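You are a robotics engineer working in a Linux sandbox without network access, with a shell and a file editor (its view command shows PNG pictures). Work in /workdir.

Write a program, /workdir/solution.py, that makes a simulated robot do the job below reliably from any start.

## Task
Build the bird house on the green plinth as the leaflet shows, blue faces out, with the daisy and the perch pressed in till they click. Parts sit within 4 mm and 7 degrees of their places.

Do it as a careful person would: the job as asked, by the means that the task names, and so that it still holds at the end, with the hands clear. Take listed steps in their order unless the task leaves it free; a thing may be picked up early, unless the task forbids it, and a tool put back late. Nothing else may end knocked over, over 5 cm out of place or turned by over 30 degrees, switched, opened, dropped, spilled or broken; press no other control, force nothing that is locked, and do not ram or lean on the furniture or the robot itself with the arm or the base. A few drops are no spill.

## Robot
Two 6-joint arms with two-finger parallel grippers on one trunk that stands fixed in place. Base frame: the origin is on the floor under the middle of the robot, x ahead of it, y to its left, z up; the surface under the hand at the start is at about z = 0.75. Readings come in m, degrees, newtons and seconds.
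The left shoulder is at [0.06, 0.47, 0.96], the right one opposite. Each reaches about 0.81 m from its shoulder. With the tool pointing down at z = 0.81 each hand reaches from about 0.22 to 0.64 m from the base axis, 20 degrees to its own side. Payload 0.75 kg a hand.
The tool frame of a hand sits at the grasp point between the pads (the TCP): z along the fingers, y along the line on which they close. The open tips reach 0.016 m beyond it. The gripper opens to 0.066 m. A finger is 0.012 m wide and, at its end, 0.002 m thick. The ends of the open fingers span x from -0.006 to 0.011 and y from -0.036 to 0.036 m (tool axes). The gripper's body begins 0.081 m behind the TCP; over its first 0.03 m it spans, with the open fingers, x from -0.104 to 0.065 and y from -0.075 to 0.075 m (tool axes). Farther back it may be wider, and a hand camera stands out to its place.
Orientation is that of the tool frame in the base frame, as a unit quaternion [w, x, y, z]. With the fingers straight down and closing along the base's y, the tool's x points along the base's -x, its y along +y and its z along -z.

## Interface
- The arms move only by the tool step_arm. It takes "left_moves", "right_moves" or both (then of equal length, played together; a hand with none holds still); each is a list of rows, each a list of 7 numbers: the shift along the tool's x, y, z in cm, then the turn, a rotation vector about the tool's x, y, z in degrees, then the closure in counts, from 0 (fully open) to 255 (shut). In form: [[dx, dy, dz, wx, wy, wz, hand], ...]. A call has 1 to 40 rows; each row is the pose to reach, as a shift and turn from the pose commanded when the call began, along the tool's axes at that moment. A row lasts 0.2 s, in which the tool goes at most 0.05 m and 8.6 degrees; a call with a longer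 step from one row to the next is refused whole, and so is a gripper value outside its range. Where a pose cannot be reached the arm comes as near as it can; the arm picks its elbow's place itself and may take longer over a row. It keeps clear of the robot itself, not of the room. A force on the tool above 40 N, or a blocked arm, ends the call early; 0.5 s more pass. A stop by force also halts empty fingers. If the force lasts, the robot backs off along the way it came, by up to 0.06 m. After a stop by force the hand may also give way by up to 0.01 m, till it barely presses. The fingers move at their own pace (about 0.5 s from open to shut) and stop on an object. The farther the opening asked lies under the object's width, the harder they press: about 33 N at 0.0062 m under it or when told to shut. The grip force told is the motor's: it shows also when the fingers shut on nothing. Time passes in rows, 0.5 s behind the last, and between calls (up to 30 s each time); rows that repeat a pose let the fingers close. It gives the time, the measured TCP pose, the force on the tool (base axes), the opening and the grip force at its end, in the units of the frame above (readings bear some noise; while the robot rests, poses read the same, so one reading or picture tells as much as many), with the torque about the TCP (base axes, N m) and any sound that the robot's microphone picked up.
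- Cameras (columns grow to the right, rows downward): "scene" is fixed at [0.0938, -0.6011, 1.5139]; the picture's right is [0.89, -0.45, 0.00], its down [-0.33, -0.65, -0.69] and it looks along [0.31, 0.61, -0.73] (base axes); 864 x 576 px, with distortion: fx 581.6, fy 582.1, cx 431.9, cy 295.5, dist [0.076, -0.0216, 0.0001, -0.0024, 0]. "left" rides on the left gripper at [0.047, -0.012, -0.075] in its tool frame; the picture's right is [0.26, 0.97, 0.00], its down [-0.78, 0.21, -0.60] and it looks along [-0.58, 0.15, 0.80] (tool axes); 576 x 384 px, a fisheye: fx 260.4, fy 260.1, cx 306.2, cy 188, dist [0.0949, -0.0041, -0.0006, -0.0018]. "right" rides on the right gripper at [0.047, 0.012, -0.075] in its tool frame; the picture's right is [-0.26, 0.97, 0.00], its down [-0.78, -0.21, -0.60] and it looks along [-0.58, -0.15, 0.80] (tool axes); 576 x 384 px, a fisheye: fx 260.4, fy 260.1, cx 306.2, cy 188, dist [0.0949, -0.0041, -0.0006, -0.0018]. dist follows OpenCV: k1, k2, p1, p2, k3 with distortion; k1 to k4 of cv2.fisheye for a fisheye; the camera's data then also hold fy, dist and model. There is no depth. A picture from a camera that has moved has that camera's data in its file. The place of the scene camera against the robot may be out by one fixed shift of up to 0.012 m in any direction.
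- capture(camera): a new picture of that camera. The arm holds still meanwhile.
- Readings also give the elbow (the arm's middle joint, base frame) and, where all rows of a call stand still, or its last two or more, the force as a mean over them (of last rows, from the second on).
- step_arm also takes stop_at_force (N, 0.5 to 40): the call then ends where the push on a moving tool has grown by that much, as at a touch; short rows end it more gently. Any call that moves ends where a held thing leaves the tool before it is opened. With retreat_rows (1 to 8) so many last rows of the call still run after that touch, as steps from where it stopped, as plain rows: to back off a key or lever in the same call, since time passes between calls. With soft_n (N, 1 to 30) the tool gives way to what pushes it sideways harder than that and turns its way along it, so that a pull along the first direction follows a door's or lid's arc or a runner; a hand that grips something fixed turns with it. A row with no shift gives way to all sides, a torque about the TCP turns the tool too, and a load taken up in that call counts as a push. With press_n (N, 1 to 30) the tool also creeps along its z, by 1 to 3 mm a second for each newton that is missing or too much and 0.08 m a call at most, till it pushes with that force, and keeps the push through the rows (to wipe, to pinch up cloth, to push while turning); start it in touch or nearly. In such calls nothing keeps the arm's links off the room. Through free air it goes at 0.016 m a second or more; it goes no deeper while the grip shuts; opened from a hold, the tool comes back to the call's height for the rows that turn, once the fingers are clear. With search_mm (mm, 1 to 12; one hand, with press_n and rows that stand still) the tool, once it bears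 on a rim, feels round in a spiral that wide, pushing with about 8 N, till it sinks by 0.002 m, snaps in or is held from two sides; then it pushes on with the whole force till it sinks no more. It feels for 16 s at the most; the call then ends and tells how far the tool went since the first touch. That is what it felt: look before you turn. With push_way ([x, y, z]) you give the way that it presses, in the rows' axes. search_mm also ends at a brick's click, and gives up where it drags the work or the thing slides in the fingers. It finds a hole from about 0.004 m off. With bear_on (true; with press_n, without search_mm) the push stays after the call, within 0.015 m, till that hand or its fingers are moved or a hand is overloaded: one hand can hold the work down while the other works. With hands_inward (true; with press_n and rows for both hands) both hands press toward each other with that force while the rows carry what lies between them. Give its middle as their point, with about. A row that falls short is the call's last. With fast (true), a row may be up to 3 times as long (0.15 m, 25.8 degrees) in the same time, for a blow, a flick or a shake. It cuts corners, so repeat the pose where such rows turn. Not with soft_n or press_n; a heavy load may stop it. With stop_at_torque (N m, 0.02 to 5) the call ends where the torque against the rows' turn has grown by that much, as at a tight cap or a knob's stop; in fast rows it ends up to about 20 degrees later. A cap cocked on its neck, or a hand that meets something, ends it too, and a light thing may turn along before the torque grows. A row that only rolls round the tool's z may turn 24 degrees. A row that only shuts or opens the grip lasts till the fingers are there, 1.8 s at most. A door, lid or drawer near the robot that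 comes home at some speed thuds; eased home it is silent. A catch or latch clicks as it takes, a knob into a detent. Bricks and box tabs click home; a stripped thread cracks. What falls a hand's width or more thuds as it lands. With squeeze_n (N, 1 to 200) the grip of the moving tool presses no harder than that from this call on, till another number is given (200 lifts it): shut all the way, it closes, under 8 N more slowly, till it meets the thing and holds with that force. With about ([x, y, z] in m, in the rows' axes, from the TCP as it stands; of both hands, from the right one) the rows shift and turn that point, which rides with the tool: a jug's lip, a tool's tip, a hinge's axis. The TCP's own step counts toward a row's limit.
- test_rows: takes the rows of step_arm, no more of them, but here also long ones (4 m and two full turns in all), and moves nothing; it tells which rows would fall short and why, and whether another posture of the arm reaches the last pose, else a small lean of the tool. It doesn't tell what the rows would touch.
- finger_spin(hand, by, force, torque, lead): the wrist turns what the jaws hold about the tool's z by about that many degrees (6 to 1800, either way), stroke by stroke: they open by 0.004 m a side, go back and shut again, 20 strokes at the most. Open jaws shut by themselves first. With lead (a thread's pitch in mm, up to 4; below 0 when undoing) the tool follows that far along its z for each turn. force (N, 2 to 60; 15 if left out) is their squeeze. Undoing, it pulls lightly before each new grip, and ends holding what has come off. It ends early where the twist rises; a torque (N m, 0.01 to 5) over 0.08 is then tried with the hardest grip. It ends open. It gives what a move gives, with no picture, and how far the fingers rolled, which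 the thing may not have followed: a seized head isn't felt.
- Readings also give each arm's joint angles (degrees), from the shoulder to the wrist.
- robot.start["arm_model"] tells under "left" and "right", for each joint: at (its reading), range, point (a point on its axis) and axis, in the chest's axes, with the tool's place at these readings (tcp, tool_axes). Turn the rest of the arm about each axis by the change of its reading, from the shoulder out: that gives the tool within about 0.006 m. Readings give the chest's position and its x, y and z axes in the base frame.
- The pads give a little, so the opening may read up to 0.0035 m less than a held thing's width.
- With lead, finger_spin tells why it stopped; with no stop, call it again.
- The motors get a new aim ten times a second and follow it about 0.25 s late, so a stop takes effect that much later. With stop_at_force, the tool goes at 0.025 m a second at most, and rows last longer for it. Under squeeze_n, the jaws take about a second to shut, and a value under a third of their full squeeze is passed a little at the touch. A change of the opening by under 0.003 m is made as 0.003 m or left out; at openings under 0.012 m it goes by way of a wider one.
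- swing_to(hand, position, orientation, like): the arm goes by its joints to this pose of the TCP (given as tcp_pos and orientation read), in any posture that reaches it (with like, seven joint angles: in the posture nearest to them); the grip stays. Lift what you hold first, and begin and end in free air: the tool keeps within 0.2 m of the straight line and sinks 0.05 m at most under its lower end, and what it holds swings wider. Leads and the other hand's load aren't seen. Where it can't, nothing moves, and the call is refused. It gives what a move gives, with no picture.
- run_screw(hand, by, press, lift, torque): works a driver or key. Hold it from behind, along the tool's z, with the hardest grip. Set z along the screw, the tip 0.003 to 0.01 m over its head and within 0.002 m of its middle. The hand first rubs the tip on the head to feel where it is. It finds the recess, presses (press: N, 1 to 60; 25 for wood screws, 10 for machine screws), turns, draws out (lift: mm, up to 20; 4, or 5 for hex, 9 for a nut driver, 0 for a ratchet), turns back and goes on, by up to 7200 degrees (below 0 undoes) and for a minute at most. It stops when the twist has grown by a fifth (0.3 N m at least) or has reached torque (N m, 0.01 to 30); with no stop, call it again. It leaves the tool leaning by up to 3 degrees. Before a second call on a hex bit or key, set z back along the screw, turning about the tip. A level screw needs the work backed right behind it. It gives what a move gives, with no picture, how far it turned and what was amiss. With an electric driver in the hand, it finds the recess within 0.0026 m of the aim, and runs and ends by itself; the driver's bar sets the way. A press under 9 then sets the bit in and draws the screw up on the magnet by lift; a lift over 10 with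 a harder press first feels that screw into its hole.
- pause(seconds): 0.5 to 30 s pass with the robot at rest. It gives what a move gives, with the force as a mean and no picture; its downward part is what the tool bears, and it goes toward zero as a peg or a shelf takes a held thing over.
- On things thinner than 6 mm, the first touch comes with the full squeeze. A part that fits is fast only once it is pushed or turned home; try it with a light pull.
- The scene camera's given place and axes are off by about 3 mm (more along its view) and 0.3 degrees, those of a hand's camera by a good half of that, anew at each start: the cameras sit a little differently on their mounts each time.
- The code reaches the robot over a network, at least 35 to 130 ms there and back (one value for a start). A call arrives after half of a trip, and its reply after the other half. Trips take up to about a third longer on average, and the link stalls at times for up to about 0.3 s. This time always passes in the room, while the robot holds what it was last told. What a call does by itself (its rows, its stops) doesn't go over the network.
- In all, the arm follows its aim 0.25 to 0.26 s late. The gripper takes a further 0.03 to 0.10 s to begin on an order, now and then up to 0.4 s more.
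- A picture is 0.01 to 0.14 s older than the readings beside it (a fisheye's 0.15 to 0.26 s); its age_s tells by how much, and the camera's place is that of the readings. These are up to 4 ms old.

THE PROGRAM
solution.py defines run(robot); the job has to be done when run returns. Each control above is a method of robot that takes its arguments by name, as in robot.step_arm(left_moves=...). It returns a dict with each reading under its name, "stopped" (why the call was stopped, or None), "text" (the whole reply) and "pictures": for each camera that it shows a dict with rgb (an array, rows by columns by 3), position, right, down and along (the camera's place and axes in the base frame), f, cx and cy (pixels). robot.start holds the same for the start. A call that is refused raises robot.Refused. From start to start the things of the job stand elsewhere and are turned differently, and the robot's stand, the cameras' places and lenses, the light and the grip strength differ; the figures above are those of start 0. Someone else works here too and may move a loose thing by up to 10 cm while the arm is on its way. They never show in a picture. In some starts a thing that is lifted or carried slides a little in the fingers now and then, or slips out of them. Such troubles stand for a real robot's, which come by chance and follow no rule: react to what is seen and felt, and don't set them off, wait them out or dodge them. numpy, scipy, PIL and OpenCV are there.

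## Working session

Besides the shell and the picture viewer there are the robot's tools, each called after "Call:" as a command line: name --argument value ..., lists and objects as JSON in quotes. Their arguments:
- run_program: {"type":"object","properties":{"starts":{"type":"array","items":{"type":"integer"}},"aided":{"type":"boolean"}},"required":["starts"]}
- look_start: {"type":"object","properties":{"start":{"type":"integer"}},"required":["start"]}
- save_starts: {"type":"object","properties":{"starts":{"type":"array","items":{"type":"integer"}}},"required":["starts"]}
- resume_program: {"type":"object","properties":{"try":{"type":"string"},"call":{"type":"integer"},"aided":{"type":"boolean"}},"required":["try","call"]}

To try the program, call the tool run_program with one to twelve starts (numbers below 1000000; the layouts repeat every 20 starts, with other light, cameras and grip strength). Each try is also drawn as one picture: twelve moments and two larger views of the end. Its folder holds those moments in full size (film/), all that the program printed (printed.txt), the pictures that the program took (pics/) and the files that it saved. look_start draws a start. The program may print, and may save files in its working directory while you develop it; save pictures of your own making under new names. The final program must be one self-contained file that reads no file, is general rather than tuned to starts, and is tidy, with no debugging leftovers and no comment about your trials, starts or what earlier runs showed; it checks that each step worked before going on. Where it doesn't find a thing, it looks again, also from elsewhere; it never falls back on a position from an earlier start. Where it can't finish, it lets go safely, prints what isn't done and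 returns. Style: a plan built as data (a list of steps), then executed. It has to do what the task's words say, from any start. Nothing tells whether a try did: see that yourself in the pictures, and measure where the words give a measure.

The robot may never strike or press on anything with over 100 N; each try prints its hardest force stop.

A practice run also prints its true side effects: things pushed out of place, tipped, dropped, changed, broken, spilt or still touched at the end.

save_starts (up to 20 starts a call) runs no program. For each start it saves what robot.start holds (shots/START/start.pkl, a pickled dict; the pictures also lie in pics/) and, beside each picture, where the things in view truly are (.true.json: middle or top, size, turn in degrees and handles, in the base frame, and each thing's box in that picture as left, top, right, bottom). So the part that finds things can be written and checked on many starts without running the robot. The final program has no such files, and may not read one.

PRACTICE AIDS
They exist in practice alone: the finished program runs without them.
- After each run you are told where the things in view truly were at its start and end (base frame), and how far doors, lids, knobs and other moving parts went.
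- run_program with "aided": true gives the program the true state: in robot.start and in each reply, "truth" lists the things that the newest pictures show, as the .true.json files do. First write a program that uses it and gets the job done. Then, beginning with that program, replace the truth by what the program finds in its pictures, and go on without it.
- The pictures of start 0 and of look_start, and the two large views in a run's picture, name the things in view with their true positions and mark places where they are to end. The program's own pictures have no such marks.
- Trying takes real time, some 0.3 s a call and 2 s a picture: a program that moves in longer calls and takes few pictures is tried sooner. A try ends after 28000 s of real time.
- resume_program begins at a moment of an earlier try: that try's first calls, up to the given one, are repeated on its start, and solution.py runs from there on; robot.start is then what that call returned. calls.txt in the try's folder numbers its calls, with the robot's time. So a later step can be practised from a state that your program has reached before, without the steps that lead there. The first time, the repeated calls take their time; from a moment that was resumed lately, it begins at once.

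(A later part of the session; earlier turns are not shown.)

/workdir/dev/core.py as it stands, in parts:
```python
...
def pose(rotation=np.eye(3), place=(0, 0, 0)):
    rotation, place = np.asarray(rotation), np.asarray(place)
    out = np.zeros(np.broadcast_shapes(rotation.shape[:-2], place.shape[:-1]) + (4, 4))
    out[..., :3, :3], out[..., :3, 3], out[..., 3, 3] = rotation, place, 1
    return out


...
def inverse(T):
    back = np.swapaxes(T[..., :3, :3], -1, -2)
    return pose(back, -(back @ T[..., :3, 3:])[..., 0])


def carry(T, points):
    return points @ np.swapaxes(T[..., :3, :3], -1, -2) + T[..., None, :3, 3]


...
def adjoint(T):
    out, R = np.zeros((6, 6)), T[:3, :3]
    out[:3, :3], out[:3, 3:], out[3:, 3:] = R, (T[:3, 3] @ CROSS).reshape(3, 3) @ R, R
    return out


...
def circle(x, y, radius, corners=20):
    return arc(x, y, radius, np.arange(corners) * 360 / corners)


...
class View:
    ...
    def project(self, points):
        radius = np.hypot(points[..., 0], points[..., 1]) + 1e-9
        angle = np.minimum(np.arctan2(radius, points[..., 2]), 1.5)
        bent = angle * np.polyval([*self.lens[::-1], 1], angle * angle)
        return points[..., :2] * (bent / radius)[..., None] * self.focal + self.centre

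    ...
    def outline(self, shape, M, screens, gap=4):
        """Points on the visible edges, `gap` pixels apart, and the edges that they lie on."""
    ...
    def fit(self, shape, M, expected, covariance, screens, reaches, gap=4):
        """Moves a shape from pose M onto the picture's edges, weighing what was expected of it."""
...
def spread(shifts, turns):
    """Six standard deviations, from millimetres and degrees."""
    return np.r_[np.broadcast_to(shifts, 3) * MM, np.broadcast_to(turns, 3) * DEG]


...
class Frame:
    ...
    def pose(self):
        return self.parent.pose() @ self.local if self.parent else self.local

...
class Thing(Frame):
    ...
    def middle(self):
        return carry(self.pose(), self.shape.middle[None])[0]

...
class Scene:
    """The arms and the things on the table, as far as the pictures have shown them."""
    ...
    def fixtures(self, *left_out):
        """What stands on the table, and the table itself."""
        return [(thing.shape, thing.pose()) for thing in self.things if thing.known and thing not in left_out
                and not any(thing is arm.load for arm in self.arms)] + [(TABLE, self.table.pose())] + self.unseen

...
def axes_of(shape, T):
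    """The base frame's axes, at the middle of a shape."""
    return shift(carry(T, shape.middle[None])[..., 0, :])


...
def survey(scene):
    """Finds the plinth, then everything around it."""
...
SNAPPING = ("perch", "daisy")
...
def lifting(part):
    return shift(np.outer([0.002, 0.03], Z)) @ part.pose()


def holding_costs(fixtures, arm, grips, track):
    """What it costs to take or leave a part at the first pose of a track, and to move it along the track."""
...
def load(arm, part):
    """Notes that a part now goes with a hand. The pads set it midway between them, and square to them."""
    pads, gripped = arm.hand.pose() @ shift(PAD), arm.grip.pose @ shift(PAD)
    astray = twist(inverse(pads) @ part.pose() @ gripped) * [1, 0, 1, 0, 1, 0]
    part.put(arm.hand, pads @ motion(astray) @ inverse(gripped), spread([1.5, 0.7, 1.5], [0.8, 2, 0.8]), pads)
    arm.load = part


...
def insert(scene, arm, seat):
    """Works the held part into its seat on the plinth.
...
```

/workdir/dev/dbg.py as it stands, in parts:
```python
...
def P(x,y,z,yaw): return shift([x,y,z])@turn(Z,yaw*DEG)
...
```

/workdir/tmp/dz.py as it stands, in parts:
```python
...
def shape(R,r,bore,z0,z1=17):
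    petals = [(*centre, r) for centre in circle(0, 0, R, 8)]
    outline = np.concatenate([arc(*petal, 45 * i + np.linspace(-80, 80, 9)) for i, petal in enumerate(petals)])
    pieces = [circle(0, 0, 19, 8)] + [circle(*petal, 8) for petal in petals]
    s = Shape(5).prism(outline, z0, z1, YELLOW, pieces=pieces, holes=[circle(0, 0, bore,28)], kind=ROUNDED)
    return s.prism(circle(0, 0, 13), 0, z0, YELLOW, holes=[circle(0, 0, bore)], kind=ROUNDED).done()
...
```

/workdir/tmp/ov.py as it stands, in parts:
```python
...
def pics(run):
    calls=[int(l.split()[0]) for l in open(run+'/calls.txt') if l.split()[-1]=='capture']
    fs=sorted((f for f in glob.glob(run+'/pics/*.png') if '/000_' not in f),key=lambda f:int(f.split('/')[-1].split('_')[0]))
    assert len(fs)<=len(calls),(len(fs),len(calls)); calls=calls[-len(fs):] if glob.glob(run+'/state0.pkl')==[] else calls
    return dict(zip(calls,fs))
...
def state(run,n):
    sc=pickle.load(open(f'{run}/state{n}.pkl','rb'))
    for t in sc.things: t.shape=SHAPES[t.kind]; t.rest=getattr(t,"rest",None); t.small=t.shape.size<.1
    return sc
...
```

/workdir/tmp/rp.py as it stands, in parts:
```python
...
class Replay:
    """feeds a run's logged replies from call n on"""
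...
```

Call:
run_program --starts '[143,145,146,147,150,154]' --aided true

```text
start 143: the program ran to its end; ended at 1573 s after 846 calls; force stops 0; side effects: none; picture: runs/055_start143/film.png
truly, at the start (base frame, m): bird house plinth middle [0.495, 0.05, 0.763], turned -90.0 degrees; grooved post middle [0.418, 0.276, 0.82], turned -87.0 degrees; grooved post middle [0.497, 0.281, 0.82], turned 3.0 degrees; grooved post middle [0.421, 0.211, 0.82], turned -87.0 degrees; grooved post middle [0.501, 0.216, 0.82], turned -177.0 degrees; side wall middle [0.378, 0.394, 0.81], turned -87.0 degrees; side wall middle [0.426, 0.397, 0.81], turned -87.0 degrees; drilled gable middle [0.478, 0.4, 0.841], turned -87.0 degrees; plain gable middle [0.523, 0.402, 0.841], turned -87.0 degrees; picket fence middle [0.482, -0.338, 0.792], turned -91.0 degrees; picket fence middle [0.535, -0.339, 0.792], turned -91.0 degrees; pitched roof middle [0.434, -0.167, 0.809], turned -106.0 degrees; daisy ring middle [0.439, -0.306, 0.767], turned 177.0 degrees; perch peg middle [0.451, -0.359, 0.767], turned 3.0 degrees; parts board middle [0.479, -0.238, 0.761], turned -91.0 degrees; leaflet middle [0.7, -0.19, 0.883], turned -90.0 degrees
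truly, at the end (base frame, m): bird house plinth middle [0.402, 0.048, 0.763], turned -21.0 degrees; grooved post middle [0.343, 0.033, 0.813], turned -22.0 degrees; grooved post middle [0.436, -0.003, 0.813], turned 68.0 degrees; drilled gable middle [0.391, 0.014, 0.854], turned -21.0 degrees; picket fence middle [0.429, -0.039, 0.785], turned 158.0 degrees; picket fence middle [0.324, 0.002, 0.785], turned -22.0 degrees; pitched roof middle [0.408, 0.062, 0.909], turned -21.0 degrees; daisy ring middle [0.388, 0.008, 0.847], turned 177.0 degrees; perch peg middle [0.383, -0.006, 0.802], turned -22.0 degrees; art brush middle [0.34, -0.54, 0.755], turned -90.0 degrees; gel swatch tile middle [0.44, -0.45, 0.751], turned -90.0 degrees; gel swatch tile middle [0.44, -0.54, 0.751], turned -90.0 degrees; parts board middle [0.455, 0.319, 0.765], turned -87.0 degrees; gel pot lid middle [0.45, -0.68, 0.783], turned -90.0 degrees; thirty second key middle [0.607, -0.509, 0.849], slid to -0.0 (shut 0.0, open 0.002); sixty second key middle [0.607, -0.539, 0.849], slid to -0.0 (shut 0.0, open 0.002)
truly, parts that move: thirty second key slides from 0 (shut) to 2 (open) mm: -0 at the start, -0 to -0 on the way, -0 at the end; sixty second key slides from 0 (shut) to 2 (open) mm: -0 at the start, -0 to -0 on the way, -0 at the end
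fit a roof to the plinth: the roof slipped out of the fingers
left []

start 145: the program ran to its end; ended at 1648 s after 871 calls; force stops 0; side effects: none; picture: runs/055_start145/film.png
truly, at the start (base frame, m): bird house plinth middle [0.406, 0.062, 0.763], turned -96.0 degrees; grooved post middle [0.368, 0.321, 0.82], turned -91.0 degrees; grooved post middle [0.448, 0.32, 0.82], turned -1.0 degrees; grooved post middle [0.367, 0.256, 0.82], turned -91.0 degrees; grooved post middle [0.447, 0.255, 0.82], turned 179.0 degrees; side wall middle [0.337, 0.441, 0.81], turned -91.0 degrees; side wall middle [0.385, 0.441, 0.81], turned -91.0 degrees; drilled gable middle [0.437, 0.44, 0.841], turned -91.0 degrees; plain gable middle [0.482, 0.44, 0.841], turned -91.0 degrees; picket fence middle [0.418, -0.333, 0.792], turned -86.0 degrees; picket fence middle [0.471, -0.329, 0.792], turned -86.0 degrees; pitched roof middle [0.421, -0.172, 0.809], turned -86.0 degrees; daisy ring middle [0.342, -0.291, 0.767], turned -86.0 degrees; perch peg middle [0.393, -0.387, 0.764], turned -25.0 degrees; parts board middle [0.406, -0.233, 0.761], turned -86.0 degrees; leaflet middle [0.65, -0.17, 0.883], turned -92.0 degrees
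truly, at the end (base frame, m): bird house plinth middle [0.366, 0.059, 0.763], turned -18.0 degrees; grooved post middle [0.403, 0.01, 0.813], turned 72.0 degrees; grooved post middle [0.434, 0.105, 0.813], turned 161.0 degrees; grooved post middle [0.308, 0.041, 0.813], turned -17.0 degrees; grooved post middle [0.339, 0.137, 0.813], turned -108.0 degrees; side wall middle [0.324, 0.09, 0.823], turned -108.0 degrees; drilled gable middle [0.355, 0.026, 0.854], turned -19.0 degrees; plain gable middle [0.386, 0.121, 0.854], turned 162.0 degrees; picket fence middle [0.397, -0.026, 0.785], turned 162.0 degrees; picket fence middle [0.291, 0.009, 0.785], turned -18.0 degrees; pitched roof middle [0.371, 0.073, 0.909], turned -18.0 degrees; art brush middle [0.29, -0.54, 0.755], turned -90.0 degrees; gel swatch tile middle [0.39, -0.45, 0.751], turned -90.0 degrees; gel swatch tile middle [0.39, -0.54, 0.751], turned -90.0 degrees; parts board middle [0.408, 0.36, 0.765], turned -91.0 degrees; thirty second key middle [0.557, -0.509, 0.849], slid to -0.0 (shut 0.0, open 0.002)
truly, parts that move: thirty second key slides from 0 (shut) to 2 (open) mm: -0 at the start, -0 to -0 on the way, -0 at the end; sixty second key slides from 0 (shut) to 2 (open) mm: -0 at the start, -0 to -0 on the way, -0 at the end
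fit a roof to the plinth: the roof slipped out of the fingers
left []

start 146: the program ran to its end; ended at 1624 s after 857 calls; force stops 0; side effects: none; picture: runs/055_start146/film.png
truly, at the start (base frame, m): bird house plinth middle [0.489, -0.01, 0.763], turned -87.0 degrees; grooved post middle [0.419, 0.231, 0.82], turned -95.0 degrees; grooved post middle [0.498, 0.223, 0.82], turned -5.0 degrees; grooved post middle [0.412, 0.166, 0.82], turned -95.0 degrees; grooved post middle [0.492, 0.159, 0.82], turned 175.0 degrees; side wall middle [0.398, 0.354, 0.81], turned -95.0 degrees; side wall middle [0.445, 0.349, 0.81], turned -95.0 degrees; drilled gable middle [0.497, 0.344, 0.841], turned -95.0 degrees; plain gable middle [0.542, 0.34, 0.841], turned -95.0 degrees; picket fence middle [0.468, -0.433, 0.792], turned -94.0 degrees; picket fence middle [0.52, -0.436, 0.792], turned -94.0 degrees; pitched roof middle [0.492, -0.274, 0.809], turned -94.0 degrees; daisy ring middle [0.398, -0.381, 0.767], turned -94.0 degrees; perch peg middle [0.36, -0.298, 0.763], turned -147.0 degrees; parts board middle [0.469, -0.333, 0.761], turned -94.0 degrees; leaflet middle [0.7, -0.29, 0.883], turned -90.0 degrees
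truly, at the end (base frame, m): bird house plinth middle [0.401, -0.021, 0.763], turned -10.0 degrees; grooved post middle [0.364, 0.052, 0.813], turned -100.0 degrees; grooved post middle [0.346, -0.046, 0.813], turned -10.0 degrees; grooved post middle [0.462, 0.035, 0.813], turned 170.0 degrees; grooved post middle [0.444, -0.064, 0.813], turned 80.0 degrees; drilled gable middle [0.396, -0.056, 0.854], turned -10.0 degrees; plain gable middle [0.414, 0.044, 0.854], turned 170.0 degrees; picket fence middle [0.444, -0.1, 0.785], turned 170.0 degrees; picket fence middle [0.334, -0.08, 0.785], turned -10.0 degrees; pitched roof middle [0.405, -0.004, 0.908], turned -10.0 degrees; daisy ring middle [0.395, -0.062, 0.847], turned 169.0 degrees; perch peg middle [0.392, -0.078, 0.801], turned -156.0 degrees; gel swatch tile middle [0.44, -0.55, 0.751], turned -90.0 degrees; art brush middle [0.34, -0.64, 0.755], turned -90.0 degrees; parts board middle [0.468, -0.333, 0.761], turned -94.0 degrees; gel swatch tile middle [0.44, -0.64, 0.751], turned -90.0 degrees
truly, parts that move: thirty second key slides from 0 (shut) to 2 (open) mm: -0 at the start, -0 to -0 on the way, -0 at the end; sixty second key slides from 0 (shut) to 2 (open) mm: -0 at the start, -0 to -0 on the way, -0 at the end
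fit a roof to the plinth: the roof slipped out of the fingers
left []

start 147: the program ran to its end; ended at 1852 s after 969 calls; force stops 0; side effects: none; picture: runs/055_start147/film.png
truly, at the start (base frame, m): bird house plinth middle [0.442, 0.062, 0.763], turned -88.0 degrees; grooved post middle [0.352, 0.318, 0.82], turned -89.0 degrees; grooved post middle [0.432, 0.319, 0.82], turned 1.0 degrees; grooved post middle [0.352, 0.253, 0.82], turned -89.0 degrees; grooved post middle [0.432, 0.254, 0.82], turned -179.0 degrees; side wall middle [0.318, 0.438, 0.81], turned -89.0 degrees; side wall middle [0.366, 0.438, 0.81], turned -89.0 degrees; drilled gable middle [0.418, 0.439, 0.841], turned -89.0 degrees; plain gable middle [0.464, 0.439, 0.841], turned -89.0 degrees; picket fence middle [0.42, -0.323, 0.792], turned -91.0 degrees; picket fence middle [0.473, -0.324, 0.792], turned -91.0 degrees; pitched roof middle [0.438, -0.163, 0.809], turned -91.0 degrees; daisy ring middle [0.348, -0.274, 0.767], turned -91.0 degrees; perch peg middle [0.507, -0.284, 0.767], turned 147.0 degrees; parts board middle [0.391, 0.359, 0.765], turned -89.0 degrees; parts board middle [0.417, -0.223, 0.761], turned -91.0 degrees
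truly, at the end (base frame, m): bird house plinth middle [0.359, 0.067, 0.763], turned -16.0 degrees; grooved post middle [0.397, 0.019, 0.813], turned 73.0 degrees; picket fence middle [0.393, -0.017, 0.785], turned 164.0 degrees; pitched roof middle [0.364, 0.081, 0.909], turned -16.0 degrees; art brush middle [0.29, -0.54, 0.755], turned -90.0 degrees; gel swatch tile middle [0.39, -0.45, 0.751], turned -90.0 degrees; parts board middle [0.391, 0.359, 0.765], turned -89.0 degrees; gel swatch tile middle [0.39, -0.54, 0.751], turned -90.0 degrees; thirty second key middle [0.557, -0.509, 0.849], slid to -0.0 (shut 0.0, open 0.002); sixty second key middle [0.557, -0.539, 0.849], slid to -0.0 (shut 0.0, open 0.002); gel pot lid middle [0.4, -0.68, 0.783], turned -90.0 degrees; gel pot middle [0.4, -0.68, 0.768], turned -90.0 degrees; parts board middle [0.417, -0.223, 0.761], turned -91.0 degrees; nail lamp middle [0.598, -0.514, 0.8], turned -90.0 degrees; paper calyx middle [0.589, 0.551, 0.766], its own corners [[0.567, 0.572, 0.75], [0.562, 0.537, 0.75], [0.594, 0.522, 0.75], [0.602, 0.578, 0.75]], 100% lying open
truly, parts that move: thirty second key slides from 0 (shut) to 2 (open) mm: -0 at the start, -0 to -0 on the way, -0 at the end; sixty second key slides from 0 (shut) to 2 (open) mm: -0 at the start, -0 to -0 on the way, -0 at the end
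fit a roof to the plinth: the roof slipped out of the fingers
left []

start 150: the program crashed; ended at 288 s after 123 calls; force stops 0; side effects: none; picture: runs/055_start150/film.png
truly, at the start (base frame, m): bird house plinth middle [0.404, 0.037, 0.763], turned -85.0 degrees; grooved post middle [0.364, 0.295, 0.82], turned -84.0 degrees; grooved post middle [0.443, 0.304, 0.82], turned 6.0 degrees; grooved post middle [0.371, 0.231, 0.82], turned -84.0 degrees; grooved post middle [0.45, 0.24, 0.82], turned -174.0 degrees; side wall middle [0.318, 0.411, 0.81], turned -84.0 degrees; side wall middle [0.366, 0.416, 0.81], turned -84.0 degrees; drilled gable middle [0.418, 0.422, 0.841], turned -84.0 degrees; plain gable middle [0.463, 0.427, 0.841], turned -84.0 degrees; picket fence middle [0.42, -0.335, 0.792], turned -90.0 degrees; picket fence middle [0.473, -0.335, 0.792], turned -90.0 degrees; pitched roof middle [0.435, -0.175, 0.809], turned -90.0 degrees; daisy ring middle [0.319, -0.392, 0.765], turned 78.0 degrees; perch peg middle [0.386, -0.413, 0.758], turned -97.0 degrees; parts board middle [0.415, -0.235, 0.761], turned -90.0 degrees; parts board middle [0.399, 0.34, 0.765], turned -84.0 degrees
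truly, at the end (base frame, m): bird house plinth middle [0.404, 0.037, 0.763], turned -85.0 degrees; grooved post middle [0.364, 0.295, 0.82], turned -84.0 degrees; grooved post middle [0.443, 0.304, 0.82], turned 6.0 degrees; grooved post middle [0.371, 0.231, 0.82], turned -84.0 degrees; grooved post middle [0.45, 0.24, 0.82], turned -174.0 degrees; side wall middle [0.318, 0.411, 0.81], turned -84.0 degrees; side wall middle [0.366, 0.416, 0.81], turned -84.0 degrees; drilled gable middle [0.418, 0.422, 0.841], turned -84.0 degrees; plain gable middle [0.463, 0.427, 0.841], turned -84.0 degrees; picket fence middle [0.42, -0.335, 0.792], turned -90.0 degrees; picket fence middle [0.473, -0.335, 0.792], turned -90.0 degrees; pitched roof middle [0.435, -0.175, 0.809], turned -90.0 degrees; daisy ring middle [0.319, -0.392, 0.765], turned 78.0 degrees; perch peg middle [0.386, -0.413, 0.758], turned -97.0 degrees; parts board middle [0.415, -0.235, 0.761], turned -90.0 degrees; parts board middle [0.399, 0.34, 0.765], turned -84.0 degrees
truly, parts that move: thirty second key slides from 0 (shut) to 2 (open) mm: -0 at the start, -0 to -0 on the way, -0 at the end; sixty second key slides from 0 (shut) to 2 (open) mm: -0 at the start, -0 to -0 on the way, -0 at the end
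find the parts: the daisy is nowhere to be seen
find the parts: the right arm has no clear way
find the parts: the right arm has no clear way
find the parts: the right arm has no clear way
find the parts: the right arm has no clear way
find the parts: the right arm has no clear way
left [0, 1, 2, 3, 4, 5, 6, 7, 8, 9, 10, 11, 12, 13, 14]
Traceback (most recent call last):
  File "/workdir/dev/drop.py", line 11, in run
    whole(robot)
    ~~~~~^^^^^^^
  File "/workdir/dev/dbg.py", line 215, in whole
    p=s.occupant(sc,.05,1)
  File "/workdir/dev/core.py", line 2431, in occupant
    seat = self.seat(scene)
  File "/workdir/dev/core.py", line 2427, in seat
    return Seat(scene.all(self.base)[0], self.place)
                ~~~~~~~~~~~~~~~~~~~~^^^
IndexError: list index out of range

start 154: the program ran to its end; ended at 1573 s after 851 calls; force stops 0; side effects: none; picture: runs/055_start154/film.png
truly, at the start (base frame, m): bird house plinth middle [0.392, -0.037, 0.763], turned -94.0 degrees; grooved post middle [0.299, 0.205, 0.82], turned -84.0 degrees; grooved post middle [0.379, 0.213, 0.82], turned 6.0 degrees; grooved post middle [0.305, 0.141, 0.82], turned -84.0 degrees; grooved post middle [0.385, 0.148, 0.82], turned -174.0 degrees; side wall middle [0.255, 0.322, 0.81], turned -84.0 degrees; side wall middle [0.303, 0.326, 0.81], turned -84.0 degrees; drilled gable middle [0.355, 0.331, 0.841], turned -84.0 degrees; plain gable middle [0.4, 0.336, 0.841], turned -84.0 degrees; picket fence middle [0.371, -0.423, 0.792], turned -90.0 degrees; picket fence middle [0.424, -0.422, 0.792], turned -90.0 degrees; pitched roof middle [0.385, -0.263, 0.809], turned -90.0 degrees; daisy ring middle [0.268, -0.323, 0.767], turned -4.0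 degrees; perch peg middle [0.282, -0.417, 0.767], turned 83.0 degrees; parts board middle [0.365, -0.323, 0.761], turned -90.0 degrees; leaflet middle [0.606, -0.284, 0.883], turned -90.0 degrees
truly, at the end (base frame, m): bird house plinth middle [0.391, -0.023, 0.763], turned -24.0 degrees; grooved post middle [0.463, 0.017, 0.814], turned 156.0 degrees; grooved post middle [0.422, -0.075, 0.814], turned 66.0 degrees; grooved post middle [0.372, 0.057, 0.813], turned -114.0 degrees; grooved post middle [0.331, -0.034, 0.813], turned -23.0 degrees; side wall middle [0.351, 0.011, 0.823], turned -114.0 degrees; side wall middle [0.443, -0.029, 0.824], turned 67.0 degrees; drilled gable middle [0.376, -0.055, 0.854], turned -24.0 degrees; plain gable middle [0.417, 0.037, 0.854], turned 156.0 degrees; picket fence middle [0.414, -0.11, 0.785], turned 156.0 degrees; picket fence middle [0.311, -0.065, 0.785], turned -24.0 degrees; pitched roof middle [0.538, -0.063, 0.799], turned 156.0 degrees; daisy ring middle [0.374, -0.061, 0.847], turned 156.0 degrees; perch peg middle [0.367, -0.075, 0.802], turned 157.0 degrees; gel swatch tile middle [0.34, -0.55, 0.751], turned -90.0 degrees; thirty second key middle [0.507, -0.609, 0.849], slid to -0.0 (shut 0.0, open 0.002)
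truly, parts that move: thirty second key slides from 0 (shut) to 2 (open) mm: -0 at the start, -0 to -0 on the way, -0 at the end; sixty second key slides from 0 (shut) to 2 (open) mm: -0 at the start, -0 to -0 on the way, -0 at the end
fit a roof to the plinth: the roof slipped out of the fingers
fit a roof to the plinth: no hand can take the roof
fit a roof to the plinth: no hand can take the roof
fit a roof to the plinth: no hand can take the roof
fit a roof to the plinth: no hand can take the roof
fit a roof to the plinth: no hand can take the roof
left [14]
```

```bash
cd /workdir; grep -v "pic " runs/055_start150/out.txt | cut -c1-220 | head -40; python3 - <<'EOF'
import sys; sys.path.insert(0,'tmp')
from ov import *
Pm=pics('runs/055_start150'); ks=sorted(Pm); print(ks)
ims=[cv2.imread(Pm[k]) for k in ks[-18::2]]
cv2.imwrite('tmp/a.jpg',np.vstack([np.hstack(ims[i:i+3]) for i in (0,3,6)]),[1,88])
EOF
```

```text
=== [0] 0s step 0 find the parts cpu 2
[6] search plinth 2s [(14.3, 1, [407.0, 33.0, 766.0])]
[50] search roof 15s [(48.0, 6, [436.0, -173.0, 810.0])]
[50] search left board 16s [(62.5, 6, [399.0, 341.0, 767.0])]
[50] search right board 18s [(67.3, 8, [416.0, -234.0, 763.0])]
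[50] search leaflet 15s [(32.3, 6, [660.0, -189.0, 884.0])]
[50] search lamp 26s [(16.1, 4, [602.0, -524.0, 801.0]), (8.7, 3, [517.0, -523.0, 800.0])]
[50] search daisy 14s [(25.8, 5, [322.0, -391.0, 762.0])]
[59] search daisy 2s [(11.0, 1, [320.0, -391.0, 765.0])]
[65] search daisy 7s [(2.3, 1, [319.0, -401.0, 764.0])]
[71] search daisy 2s [(5.9, 1, [316.0, -393.0, 763.0])]
[77] search daisy 4s [(10.7, 2, [319.0, -396.0, 761.0])]
[83] search daisy 4s [(9.2, 2, [316.0, -393.0, 763.0])]
[89] search daisy 5s [(5.6, 1, [316.0, -398.0, 760.0])]
[95] search daisy 6s [(5.0, 1, [319.0, -398.0, 758.0])]
[101] search daisy 7s [(2.7, 1, [318.0, -404.0, 758.0])]
[107] search daisy 6s [(8.9, 2, [316.0, -394.0, 763.0])]
[113] search daisy 6s [(4.8, 1, [317.0, -392.0, 765.0])]
!!! [113] 316s the daisy is nowhere to be seen
  [113] 317s recover
=== [113] 317s step 0 find the parts cpu 80
!!! [115] 331s the right arm has no clear way
  [115] 331s recover
=== [115] 331s step 0 find the parts cpu 86
!!! [117] 340s the right arm has no clear way
  [117] 340s recover
=== [117] 340s step 0 find the parts cpu 91
!!! [119] 348s the right arm has no clear way
  [119] 348s recover
=== [119] 348s step 0 find the parts cpu 96
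!!! [121] 355s the right arm has no clear way
  [121] 355s recover
=== [121] 355s step 0 find the parts cpu 100
!!! [123] 363s the right arm has no clear way
  [123] 363s recover
LEFT [0, 1, 2, 3, 4, 5, 6, 7, 8, 9, 10, 11, 12, 13, 14]
[6, 9, 12, 15, 18, 22, 26, 29, 33, 36, 39, 43, 46, 50, 53, 56, 59, 62, 65, 68, 71, 74, 77, 80, 83, 86, 89, 92, 95, 98, 101, 104, 107, 110, 113]
```

View /workdir/tmp/a.jpg

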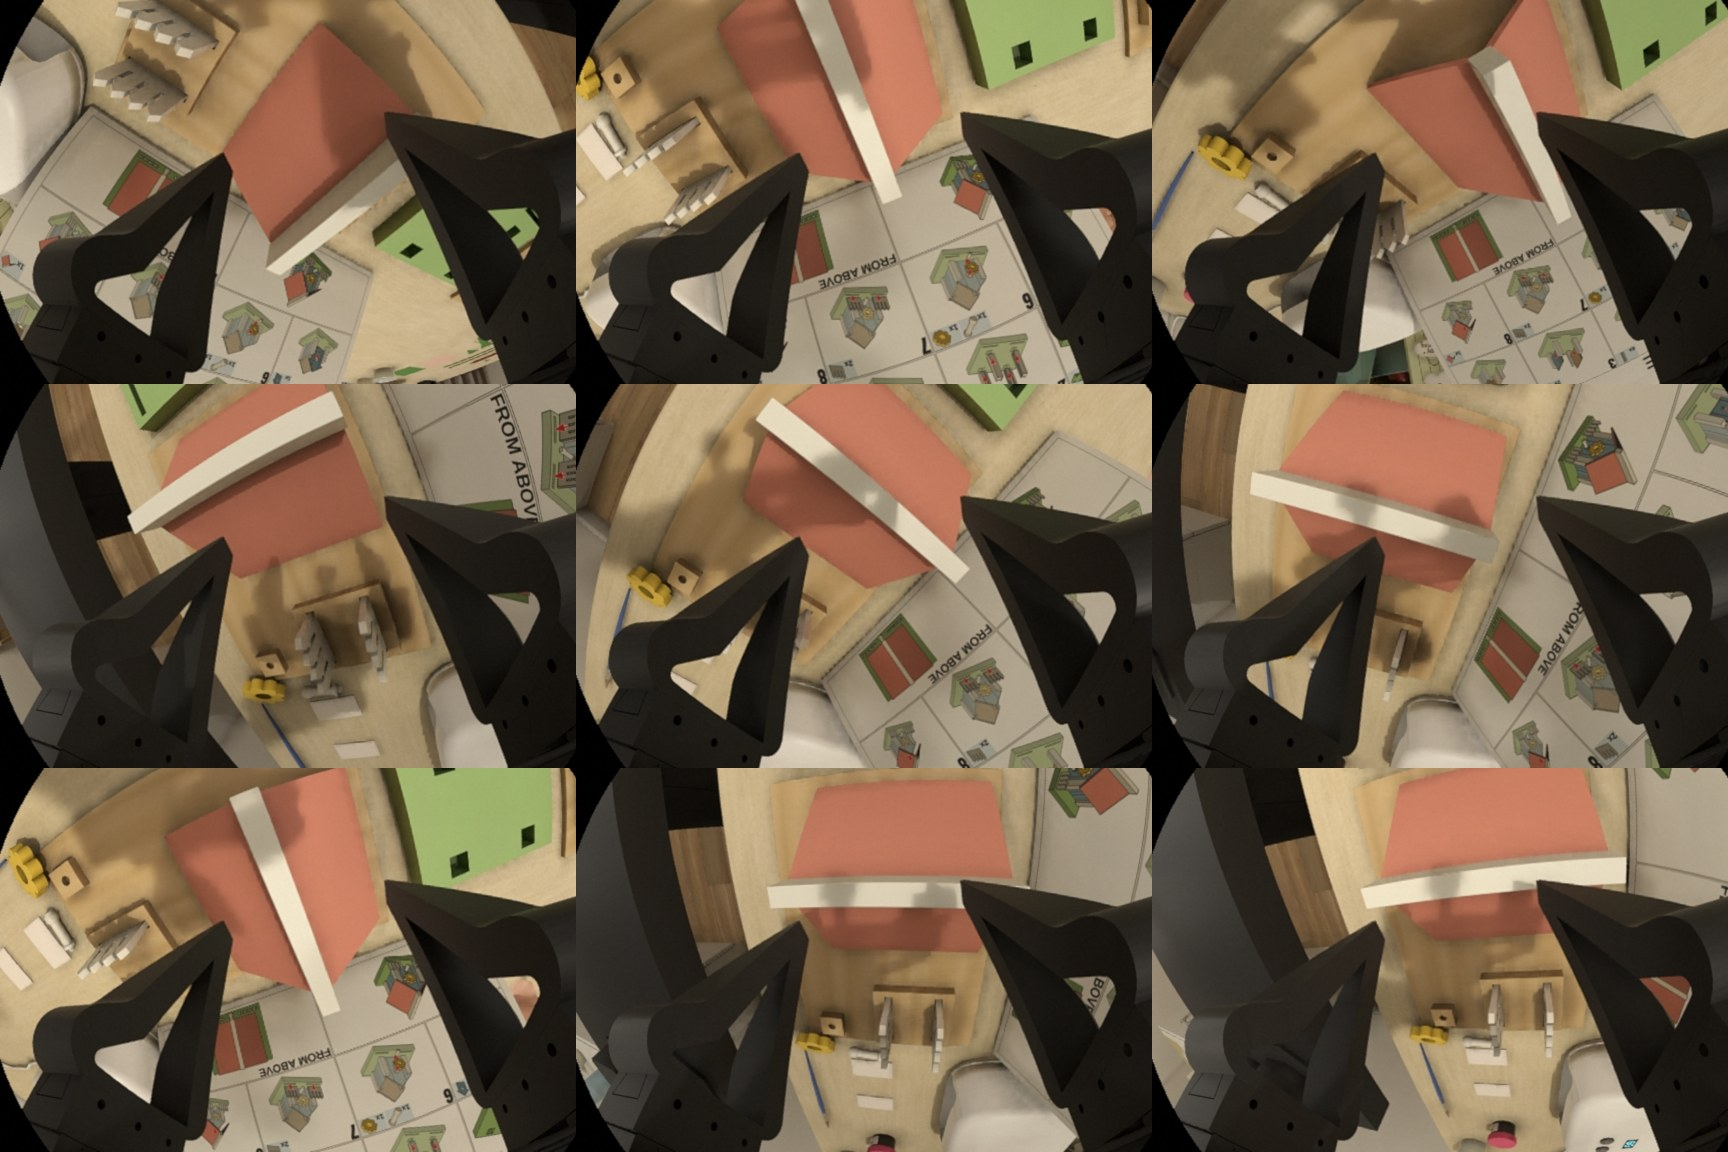

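```bash
cd /workdir; cat tmp/rp.py; for s in 143 145 146 147 154; do echo $s; sed -n '/step 14 /,$p' runs/055_start$s/out.txt | grep -v "pic \|^\[.*\]   \|mm .*deg$" | cut -c1-200 | head -14; done
```

```text
import sys; sys.path.insert(0,'tmp')
from ov import *
import core,re
class Replay:
    """feeds a run's logged replies from call n on"""
    class Refused(Exception): pass
    def __init__(s,run,n,L=None): s.L=L or load(run); s.n=n; s.Pm=pics(run); s.start=s.L[0][2]
    def __getattr__(s,name):
        def f(**kw):
            s.n+=1; nm,k,r=s.L[s.n]
            if nm!=name: raise SystemExit(f'diverged at {s.n}: {name} vs {nm}')
            if nm=='capture': r={**r,'pictures':{k['camera']:pic(s.Pm[s.n])}}
            return r
        return f
def steps(run):
    return [(int(m[1]),int(m[2])) for l in open(run+'/out.txt') if (m:=re.match(r'=== \[(\d+)\] \d+s step (\d+)',l))]
143
=== [805] 1541s step 14 fit a roof to the plinth cpu 213
  [805] 1542s way_from_table (0s) 0.9 right 30deg@[ 0.  2. 89.]w14 > None
  [818] 1557s pick_up (15s) [-0.21  0.32  0.05]mm [0.21 0.23 0.13]deg w13.2
  [818] 1557s way_from_hand (0s) 0.5 right 30deg@[-0.  2. 89.]w14 > None
  DROP roof 1.0 [402.  64. 932.] [0. 0. 1.]
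!!! [822] 1565s the roof slipped out of the fingers
  [822] 1566s recover
  [836] 1580s is_there (13s) roof True
=== [836] 1581s step 14 fit a roof to the plinth cpu 217
  [845] 1590s is_there (10s) roof True
  final 0.6mm 1.0deg 
LEFT []
145
=== [745] 1401s step 14 fit a roof to the plinth cpu 202
  [745] 1401s way_from_table (0s) 1.0 right 30deg@[ 0.  2. 89.]w14 > None
  [759] 1417s pick_up (16s) [ 0.44  0.59 -0.72]mm [-0.12 -0.15  0.02]deg w13.3
  [759] 1418s way_from_hand (0s) 0.4 right 30deg@[-0.  1. 90.]w14 > None
  DROP roof 0.6 [ 500.  -89. 1193.] [-0.35 -0.56  0.75]
[761] >>> heard: thud
!!! [762] 1426s the roof slipped out of the fingers
  [762] 1426s recover
  [775] 1443s is_there (15s) roof False
  [786] 1460s is_there (16s) roof False
  [786] 1460s hunt roof [ 501.  -89. 1193.]
[792] search roof 12s [(3.9, 2, [577.0, 126.0, 783.0])]
[800] search roof 19s [(30.0, 4, [559.0, 138.0, 782.0])]
  [800] 1514s hunt (55s) [559. 138. 782.]
146
=== [767] 1423s step 14 fit a roof to the plinth cpu 211
  [767] 1423s way_from_table (0s) 0.8 right 15deg@[ 0.  0. 89.]w14 > None
  [781] 1439s pick_up (16s) [0.16 0.38 1.13]mm [ 0.17 -0.01  0.14]deg w13.2
  [781] 1439s way_from_hand (0s) 0.5 right 15deg@[-0.  0. 88.]w14 > None
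  DROP roof 0.7 [ 469. -118. 1080.] [-0.25 -0.11  0.96]
[783] >>> heard: thud
!!! [784] 1448s the roof slipped out of the fingers
  [784] 1448s recover
  [798] 1466s is_there (16s) roof False
  [807] 1481s is_there (14s) roof False
  [807] 1481s hunt roof [ 469. -118. 1080.]
[813] search roof 7s [(20.6, 2, [529.0, -126.0, 839.0])]
  [813] 1495s hunt (15s) [ 529. -126.  839.]
=== [813] 1495s step 14 fit a roof to the plinth cpu 229
147
=== [854] 1599s step 14 fit a roof to the plinth cpu 222
  [854] 1600s way_from_table (0s) 0.9 right 30deg@[ 0.  2. 89.]w14 > None
  [866] 1612s pick_up (12s) [0.05 0.97 0.49]mm [0.28 0.07 0.13]deg w13.3
  [866] 1612s way_from_hand (0s) 0.4 right 30deg@[-0.  1. 88.]w14 > None
  DROP roof 0.8 [ 408.   18. 1109.] [-0.18 -0.11  0.98]
!!! [870] 1622s the roof slipped out of the fingers
  [870] 1622s recover
  [883] 1641s is_there (16s) roof False
  [895] 1658s is_there (17s) roof False
  [895] 1658s hunt roof [ 409.   19. 1110.]
[901] search roof 8s [(18.8, 2, [520.0, -26.0, 793.0])]
  [901] 1673s hunt (15s) [520. -26. 793.]
=== [901] 1673s step 14 fit a roof to the plinth cpu 241
  [901] 1673s way_from_table (0s) 7.1 right 123deg@[-62. -30.  16.]w5 > 15deg@[-0. -0. 89.]w14
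154
=== [805] 1498s step 14 fit a roof to the plinth cpu 216
  [805] 1498s way_from_table (0s) 0.7 right 15deg@[ 0.  0. 89.]w14 > None
  [819] 1515s pick_up (18s) [ 0.4   0.14 -0.14]mm [ 0.16 -0.17 -0.19]deg w13.2
  [819] 1515s way_from_hand (0s) 0.3 right 15deg@[-0.  0. 89.]w14 > None
  DROP roof 0.9 [ 427.  -17. 1017.] [-0.19 -0.2   0.96]
!!! [822] 1526s the roof slipped out of the fingers
  [822] 1526s recover
  [833] TRUTH leaflet [ 632. -294.  883.] -97.0 0
  [835] 1542s is_there (15s) roof False
  [844] 1556s is_there (14s) roof False
  [844] 1556s hunt roof [ 428.  -16. 1018.]
[850] search roof 5s [(15.4, 2, [533.0, -70.0, 799.0])]
  [850] 1569s hunt (13s) [533. -70. 799.]
=== [850] 1569s step 14 fit a roof to the plinth cpu 234
```

```bash
cd /workdir; cat > tmp/b6.py <<'EOF'
import sys; sys.path[:0]=['dev','tmp']
from ov import *
sc=state('runs/055_start154',850); roof,=sc.all('roof'); print(roof.pose().round(2)); G=GRIPS['roof']
for arm in sc.arms:
    c=holding_costs(sc.fixtures(roof),arm,G,lifting(roof)); print(arm.name,np.isfinite(c).sum(),c.min())
    c=holding_costs([],arm,G,lifting(roof)); print(' free',np.isfinite(c).sum(),c.min())
    for t in sc.things:
        if t is not roof and np.isfinite(holding_costs([(t.shape,t.pose())],arm,G,lifting(roof))).sum()<np.isfinite(c).sum(): print('  ',t.kind,np.isfinite(holding_costs([(t.shape,t.pose())],arm,G,lifting(roof))).sum(),end=';')
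    print()
EOF
python3 tmp/b6.py; python3 tmp/ov.py 055_start154 850
```

```text
[[-0.83  0.41  0.37  0.51]
 [ 0.38  0.91 -0.17 -0.06]
 [-0.4   0.   -0.92  0.84]
 [ 0.    0.    0.    1.  ]]
left 0 inf
 free 18 2.1977878514798257
   plinth 7;   left board 15;   post 6;   post 16;   post 6;   post 11;   wall 6;   wall 5;   drilled gable 12;   plain gable 5;   daisy 11;
right 0 inf
 free 27 0.7341842894717471
   plinth 16;   post 25;   post 22;   post 21;   post 18;   wall 18;   wall 18;   drilled gable 18;   plain gable 23;   right board 24;   fence 24;   fence 24;   leaflet 11;   daisy 18;   perch 23;
804 runs/055_start154/pics/860_left.png
850 runs/055_start154/pics/908_right.png
```

View /workdir/tmp/a.jpg

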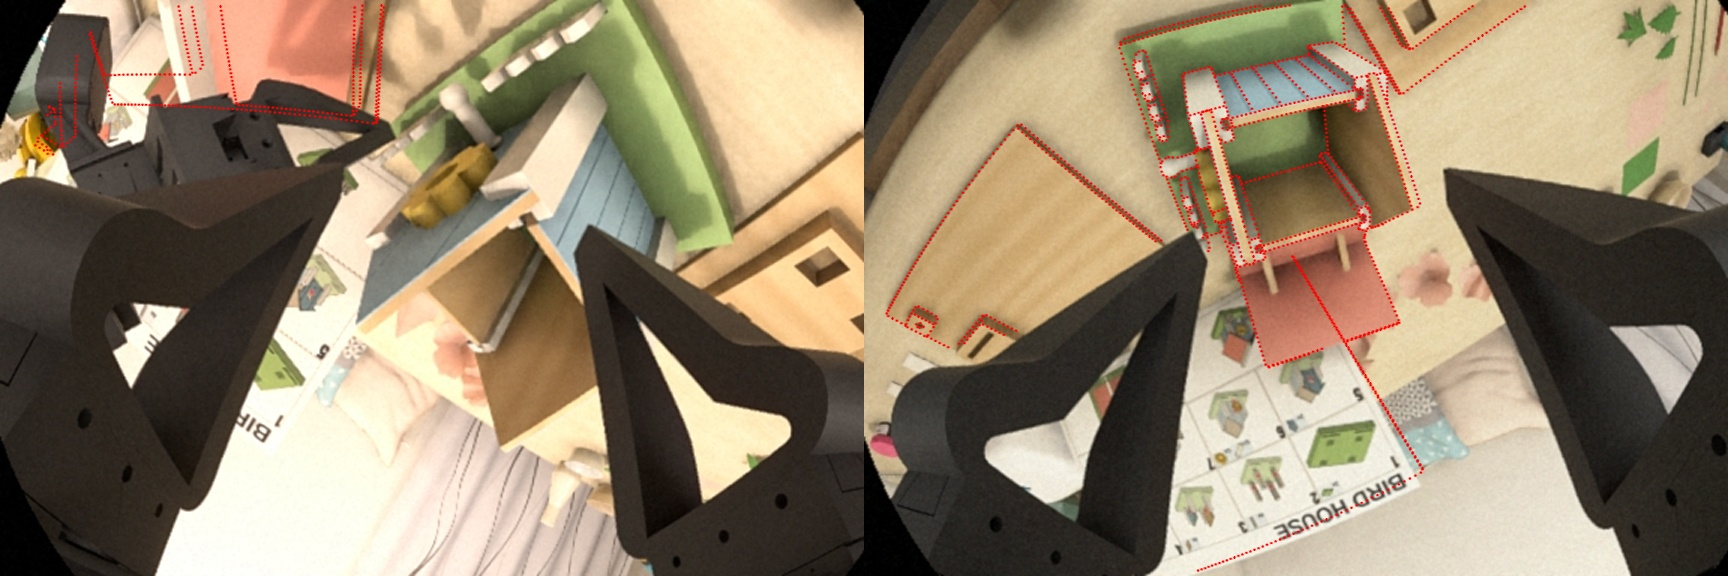

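```bash
cd /workdir; cat > tmp/b7.py <<'EOF'
import sys; sys.path[:0]=['dev','tmp']
from rp import *
# capture the arguments of each small-thing search in a run's survey
run='runs/'+sys.argv[1]; R=Replay(run,0); sc=Scene(R); se=core.search; out=[]
def search(scene,thing,photos,centre,reach,shape=None):
    if thing.kind in SNAPPING:
        scene.robot=None; out.append(pickle.dumps((scene,thing,photos,centre,reach,R.n))); scene.robot=R
    r=se(scene,thing,photos,centre,reach,shape); print(R.n,thing.kind,[(round(float(s),1),len(f)) for s,f in r[:3]],flush=True)
    if len(out)>=int(sys.argv[2]): raise SystemExit
    return r
core.search=search
try: survey(sc)
except BaseException as e: print(repr(e))
pickle.dump(out,open(f'tmp/srch_{sys.argv[1]}.pkl','wb'))
EOF
OMP_NUM_THREADS=1 python3 tmp/b7.py 055_start150 2; ls -la tmp/srch*; sed -n 1,75p src/30_vision.py
```

```text
6 plinth [(14.3, 1)]
50 roof [(48.0, 6)]
50 left board [(62.5, 6)]
50 right board [(67.3, 8)]
50 leaflet [(32.3, 6)]
50 lamp [(16.1, 4), (8.7, 3)]
50 daisy [(25.8, 5)]
59 daisy [(11.0, 1)]
SystemExit()
-rw-r--r-- 1 agent agent       866 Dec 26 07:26 tmp/srch.py
-rw-r--r-- 1 agent agent 239658053 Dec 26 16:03 tmp/srch_055_start150.pkl
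# ------------------------------------------------------------------------------------------ vision

# Each paint's mean and spread of (log red/green, log blue/green), under neutral light.
PAINTS = {GREEN: (-0.10, -0.43, 0.08, 0.16), BLUE: (-0.09, 0.0, 0.08, 0.10), RED: (0.50, -0.20, 0.14, 0.10),
          YELLOW: (0.20, -1.05, 0.10, 0.32), WHITE: (0.08, -0.13, 0.07, 0.10), WOOD: (0.22, -0.35, 0.08, 0.12)}
TABLE_HUE = (0.10, -0.21)
TONES = np.float32([[0.33, 0.33, 0.33], [0.9, -0.9, 0], [0.45, 0.45, -0.9]])
IMAGE_CIRCLE = 298


def camera_reading(picture):
    u, _, v = np.linalg.svd(np.c_[picture["right"], picture["down"], picture["along"]])
    return pose(u @ v, picture["position"])


@dataclass
class Match:
    """A shape fitted to a picture: its pose before the camera, and how well the picture bears it out."""
    pose: np.ndarray
    information: np.ndarray
    gradient: np.ndarray
    edges: int
    edge_share: float
    colour_share: float
    score: float

    @property
    def good(self):
        plain = self.edges > 35 and self.edge_share > 0.72
        return plain or (self.edges >= 15 and self.edge_share > 0.5 and self.colour_share > np.clip(1.05 - self.edge_share, 0.2, 0.4))


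class View:
    """One picture of a hand's fisheye camera. All poses here are in the camera's frame.

    The cast is the light's hue. If it is not known, the picture is taken to be mostly table top.
    """

    def __init__(self, picture, cast=None):
        self.picture, self.rgb = picture, picture["rgb"].astype(np.float32)
        self.size = np.array(self.rgb.shape[1::-1])
        self.focal = np.array([picture["f"], picture["fy"]])
        self.centre = np.array([picture["cx"], picture["cy"]])
        self.lens = np.array(picture["dist"], float)
        self.tones = self.rgb @ TONES.T
        logs = np.log(cv2.GaussianBlur(self.rgb, (0, 0), 1) + 4)
        self.hues = logs[..., [0, 2]] - logs[..., [1]]
        lit = (self.rgb.min(-1) > 80) & (self.rgb.max(-1) < 253)
        self.cast = cast = np.median(self.hues[lit], axis=0) - TABLE_HUE if cast is None else cast
        self.paints = np.array([np.exp(-0.5 * (((self.hues - cast - p[:2]) / p[2:]) ** 2).sum(-1) / 2.5)
                                for p in map(np.float32, PAINTS.values())], np.float32) * (self.rgb.max(-1) > 55)
        self.paints = np.r_[self.paints, [np.clip(1.6 - self.rgb.max(-1) / 150, 0, 1)]]
        self.slopes = None

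    def project(self, points):
        radius = np.hypot(points[..., 0], points[..., 1]) + 1e-9
        angle = np.minimum(np.arctan2(radius, points[..., 2]), 1.5)
        bent = angle * np.polyval([*self.lens[::-1], 1], angle * angle)
        return points[..., :2] * (bent / radius)[..., None] * self.focal + self.centre

    def rays(self, pixels):
        plane = (pixels - self.centre) / self.focal
        angles = np.linspace(0, 1.5, 300)
        angle = np.interp(length(plane), angles * np.polyval([*self.lens[::-1], 1], angles ** 2), angles)
        return np.concatenate([unit(plane) * np.sin(angle)[..., None], np.cos(angle)[..., None]], -1)

    def shows(self, pixels):
        framed = ((pixels > 3) & (pixels < self.size - 4)).all(-1)
        return framed & (length(pixels - self.centre) < IMAGE_CIRCLE)

    def cells(self, pixels):
        u, v = np.moveaxis(np.clip(np.rint(pixels).astype(int), 0, self.size - 1), -1, 0)
        return v, u

    def visible(self, points, screens):
```

```bash
cd /workdir; cat > tmp/b8.py <<'EOF'
import sys; sys.path[:0]=['dev','tmp']
from ov import *
import core
scene,thing,photos,centre,reach,n=pickle.loads(pickle.load(open('tmp/srch_055_start150.pkl','rb'))[1])
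ev=core.evidence; C=[]
def evidence(shape,T,dev,sights):
    into=adjoint(inverse(T)@axes_of(shape,T)); cov=into*np.square(dev+spread(1.5,.4))@into.T
    fits=[(v.fit(shape,e@T,e@T,cov,s,(5,3.5,2.5,2)),e) for v,e,s in sights]
    C.append((sum(m.score for m,_ in fits),T,fits)); return ev(shape,T,dev,sights)
core.evidence=evidence
search(scene,thing,photos,centre,reach); C.sort(key=lambda c:-c[0])
for s,T,fits in C[:3]:
    print(round(s,1),(carry(T,thing.shape.middle[None])[0]*1e3).round(1),T[:3,2].round(2))
    for m,e in fits: P=inverse(e)@m.pose; print('    ',m.edges,round(m.edge_share,2),round(m.colour_share,2),(carry(P,thing.shape.middle[None])[0]*1e3).round(1),P[:3,2].round(2))
out=[]
for p,(m,e) in zip(photos,C[0][2]):
    v=p.view; c=v.project(carry(m.pose,thing.shape.middle[None]))[0]; im=cv2.resize(np.uint8(v.rgb[...,::-1]),None,fx=3,fy=3,interpolation=cv2.INTER_CUBIC)
    for u in v.project(carry(m.pose,v.outline(thing.shape,m.pose,[],gap=2)[0])): cv2.circle(im,tuple(np.int32((u+.5)*3).tolist()),1,(0,0,255),-1)
    out.append(cv2.getRectSubPix(im,(450,450),tuple(map(float,c*3))))
cv2.imwrite('tmp/a.jpg',np.hstack(out))
EOF
OMP_NUM_THREADS=1 python3 tmp/b8.py; grep -h "daisy" runs/04*_start[37]0/out.txt | grep -v " pic " | head -12 | cut -c1-160
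```

```text
11.0 [ 324.7 -390.1  760.8] [ 0.02 -0.53  0.85]
     133 0.3 0.88 [ 322.2 -391.   760.6] [-0.   -0.51  0.86]
     109 0.44 0.82 [ 324.1 -390.2  761.6] [-0.01 -0.58  0.82]
     123 0.95 0.92 [ 320.3 -390.8  765.3] [-0.01 -0.47  0.88]
10.5 [ 321.8 -390.8  758.9] [-0.1  -0.23  0.97]
     121 0.43 0.94 [ 319.9 -390.9  760.2] [ 0.   -0.17  0.99]
     120 0.36 0.61 [ 320.6 -390.4  759.6] [-0.1  -0.21  0.97]
     123 0.94 0.92 [ 320.5 -390.8  764.7] [-0.01 -0.45  0.89]
9.0 [ 318.3 -393.   761.4] [ 0.27 -0.07  0.96]
     111 0.39 0.94 [ 318.7 -391.9  762.3] [ 0.26 -0.12  0.96]
     114 0.27 0.67 [ 318.5 -393.2  761.6] [ 0.22 -0.1   0.97]
     121 0.93 0.91 [ 320.2 -390.9  765.1] [ 0.01 -0.43  0.9 ]
[47] search daisy 22s [(23.0, 5, [318.0, -393.0, 760.0]), (-1.1, 2, [349.0, -356.0, 775.0])]
[57] search daisy 1s [(18.4, 2, [319.0, -392.0, 765.0])]
  daisy          [ 318.5 -391.8  765.7] yaw -9.6 z-axis [ 0.   -0.46  0.89]
=== [689] 1532s step 11 fit a daisy to the drilled gable cpu 156
  daisy 0.5mm 0.0deg
```

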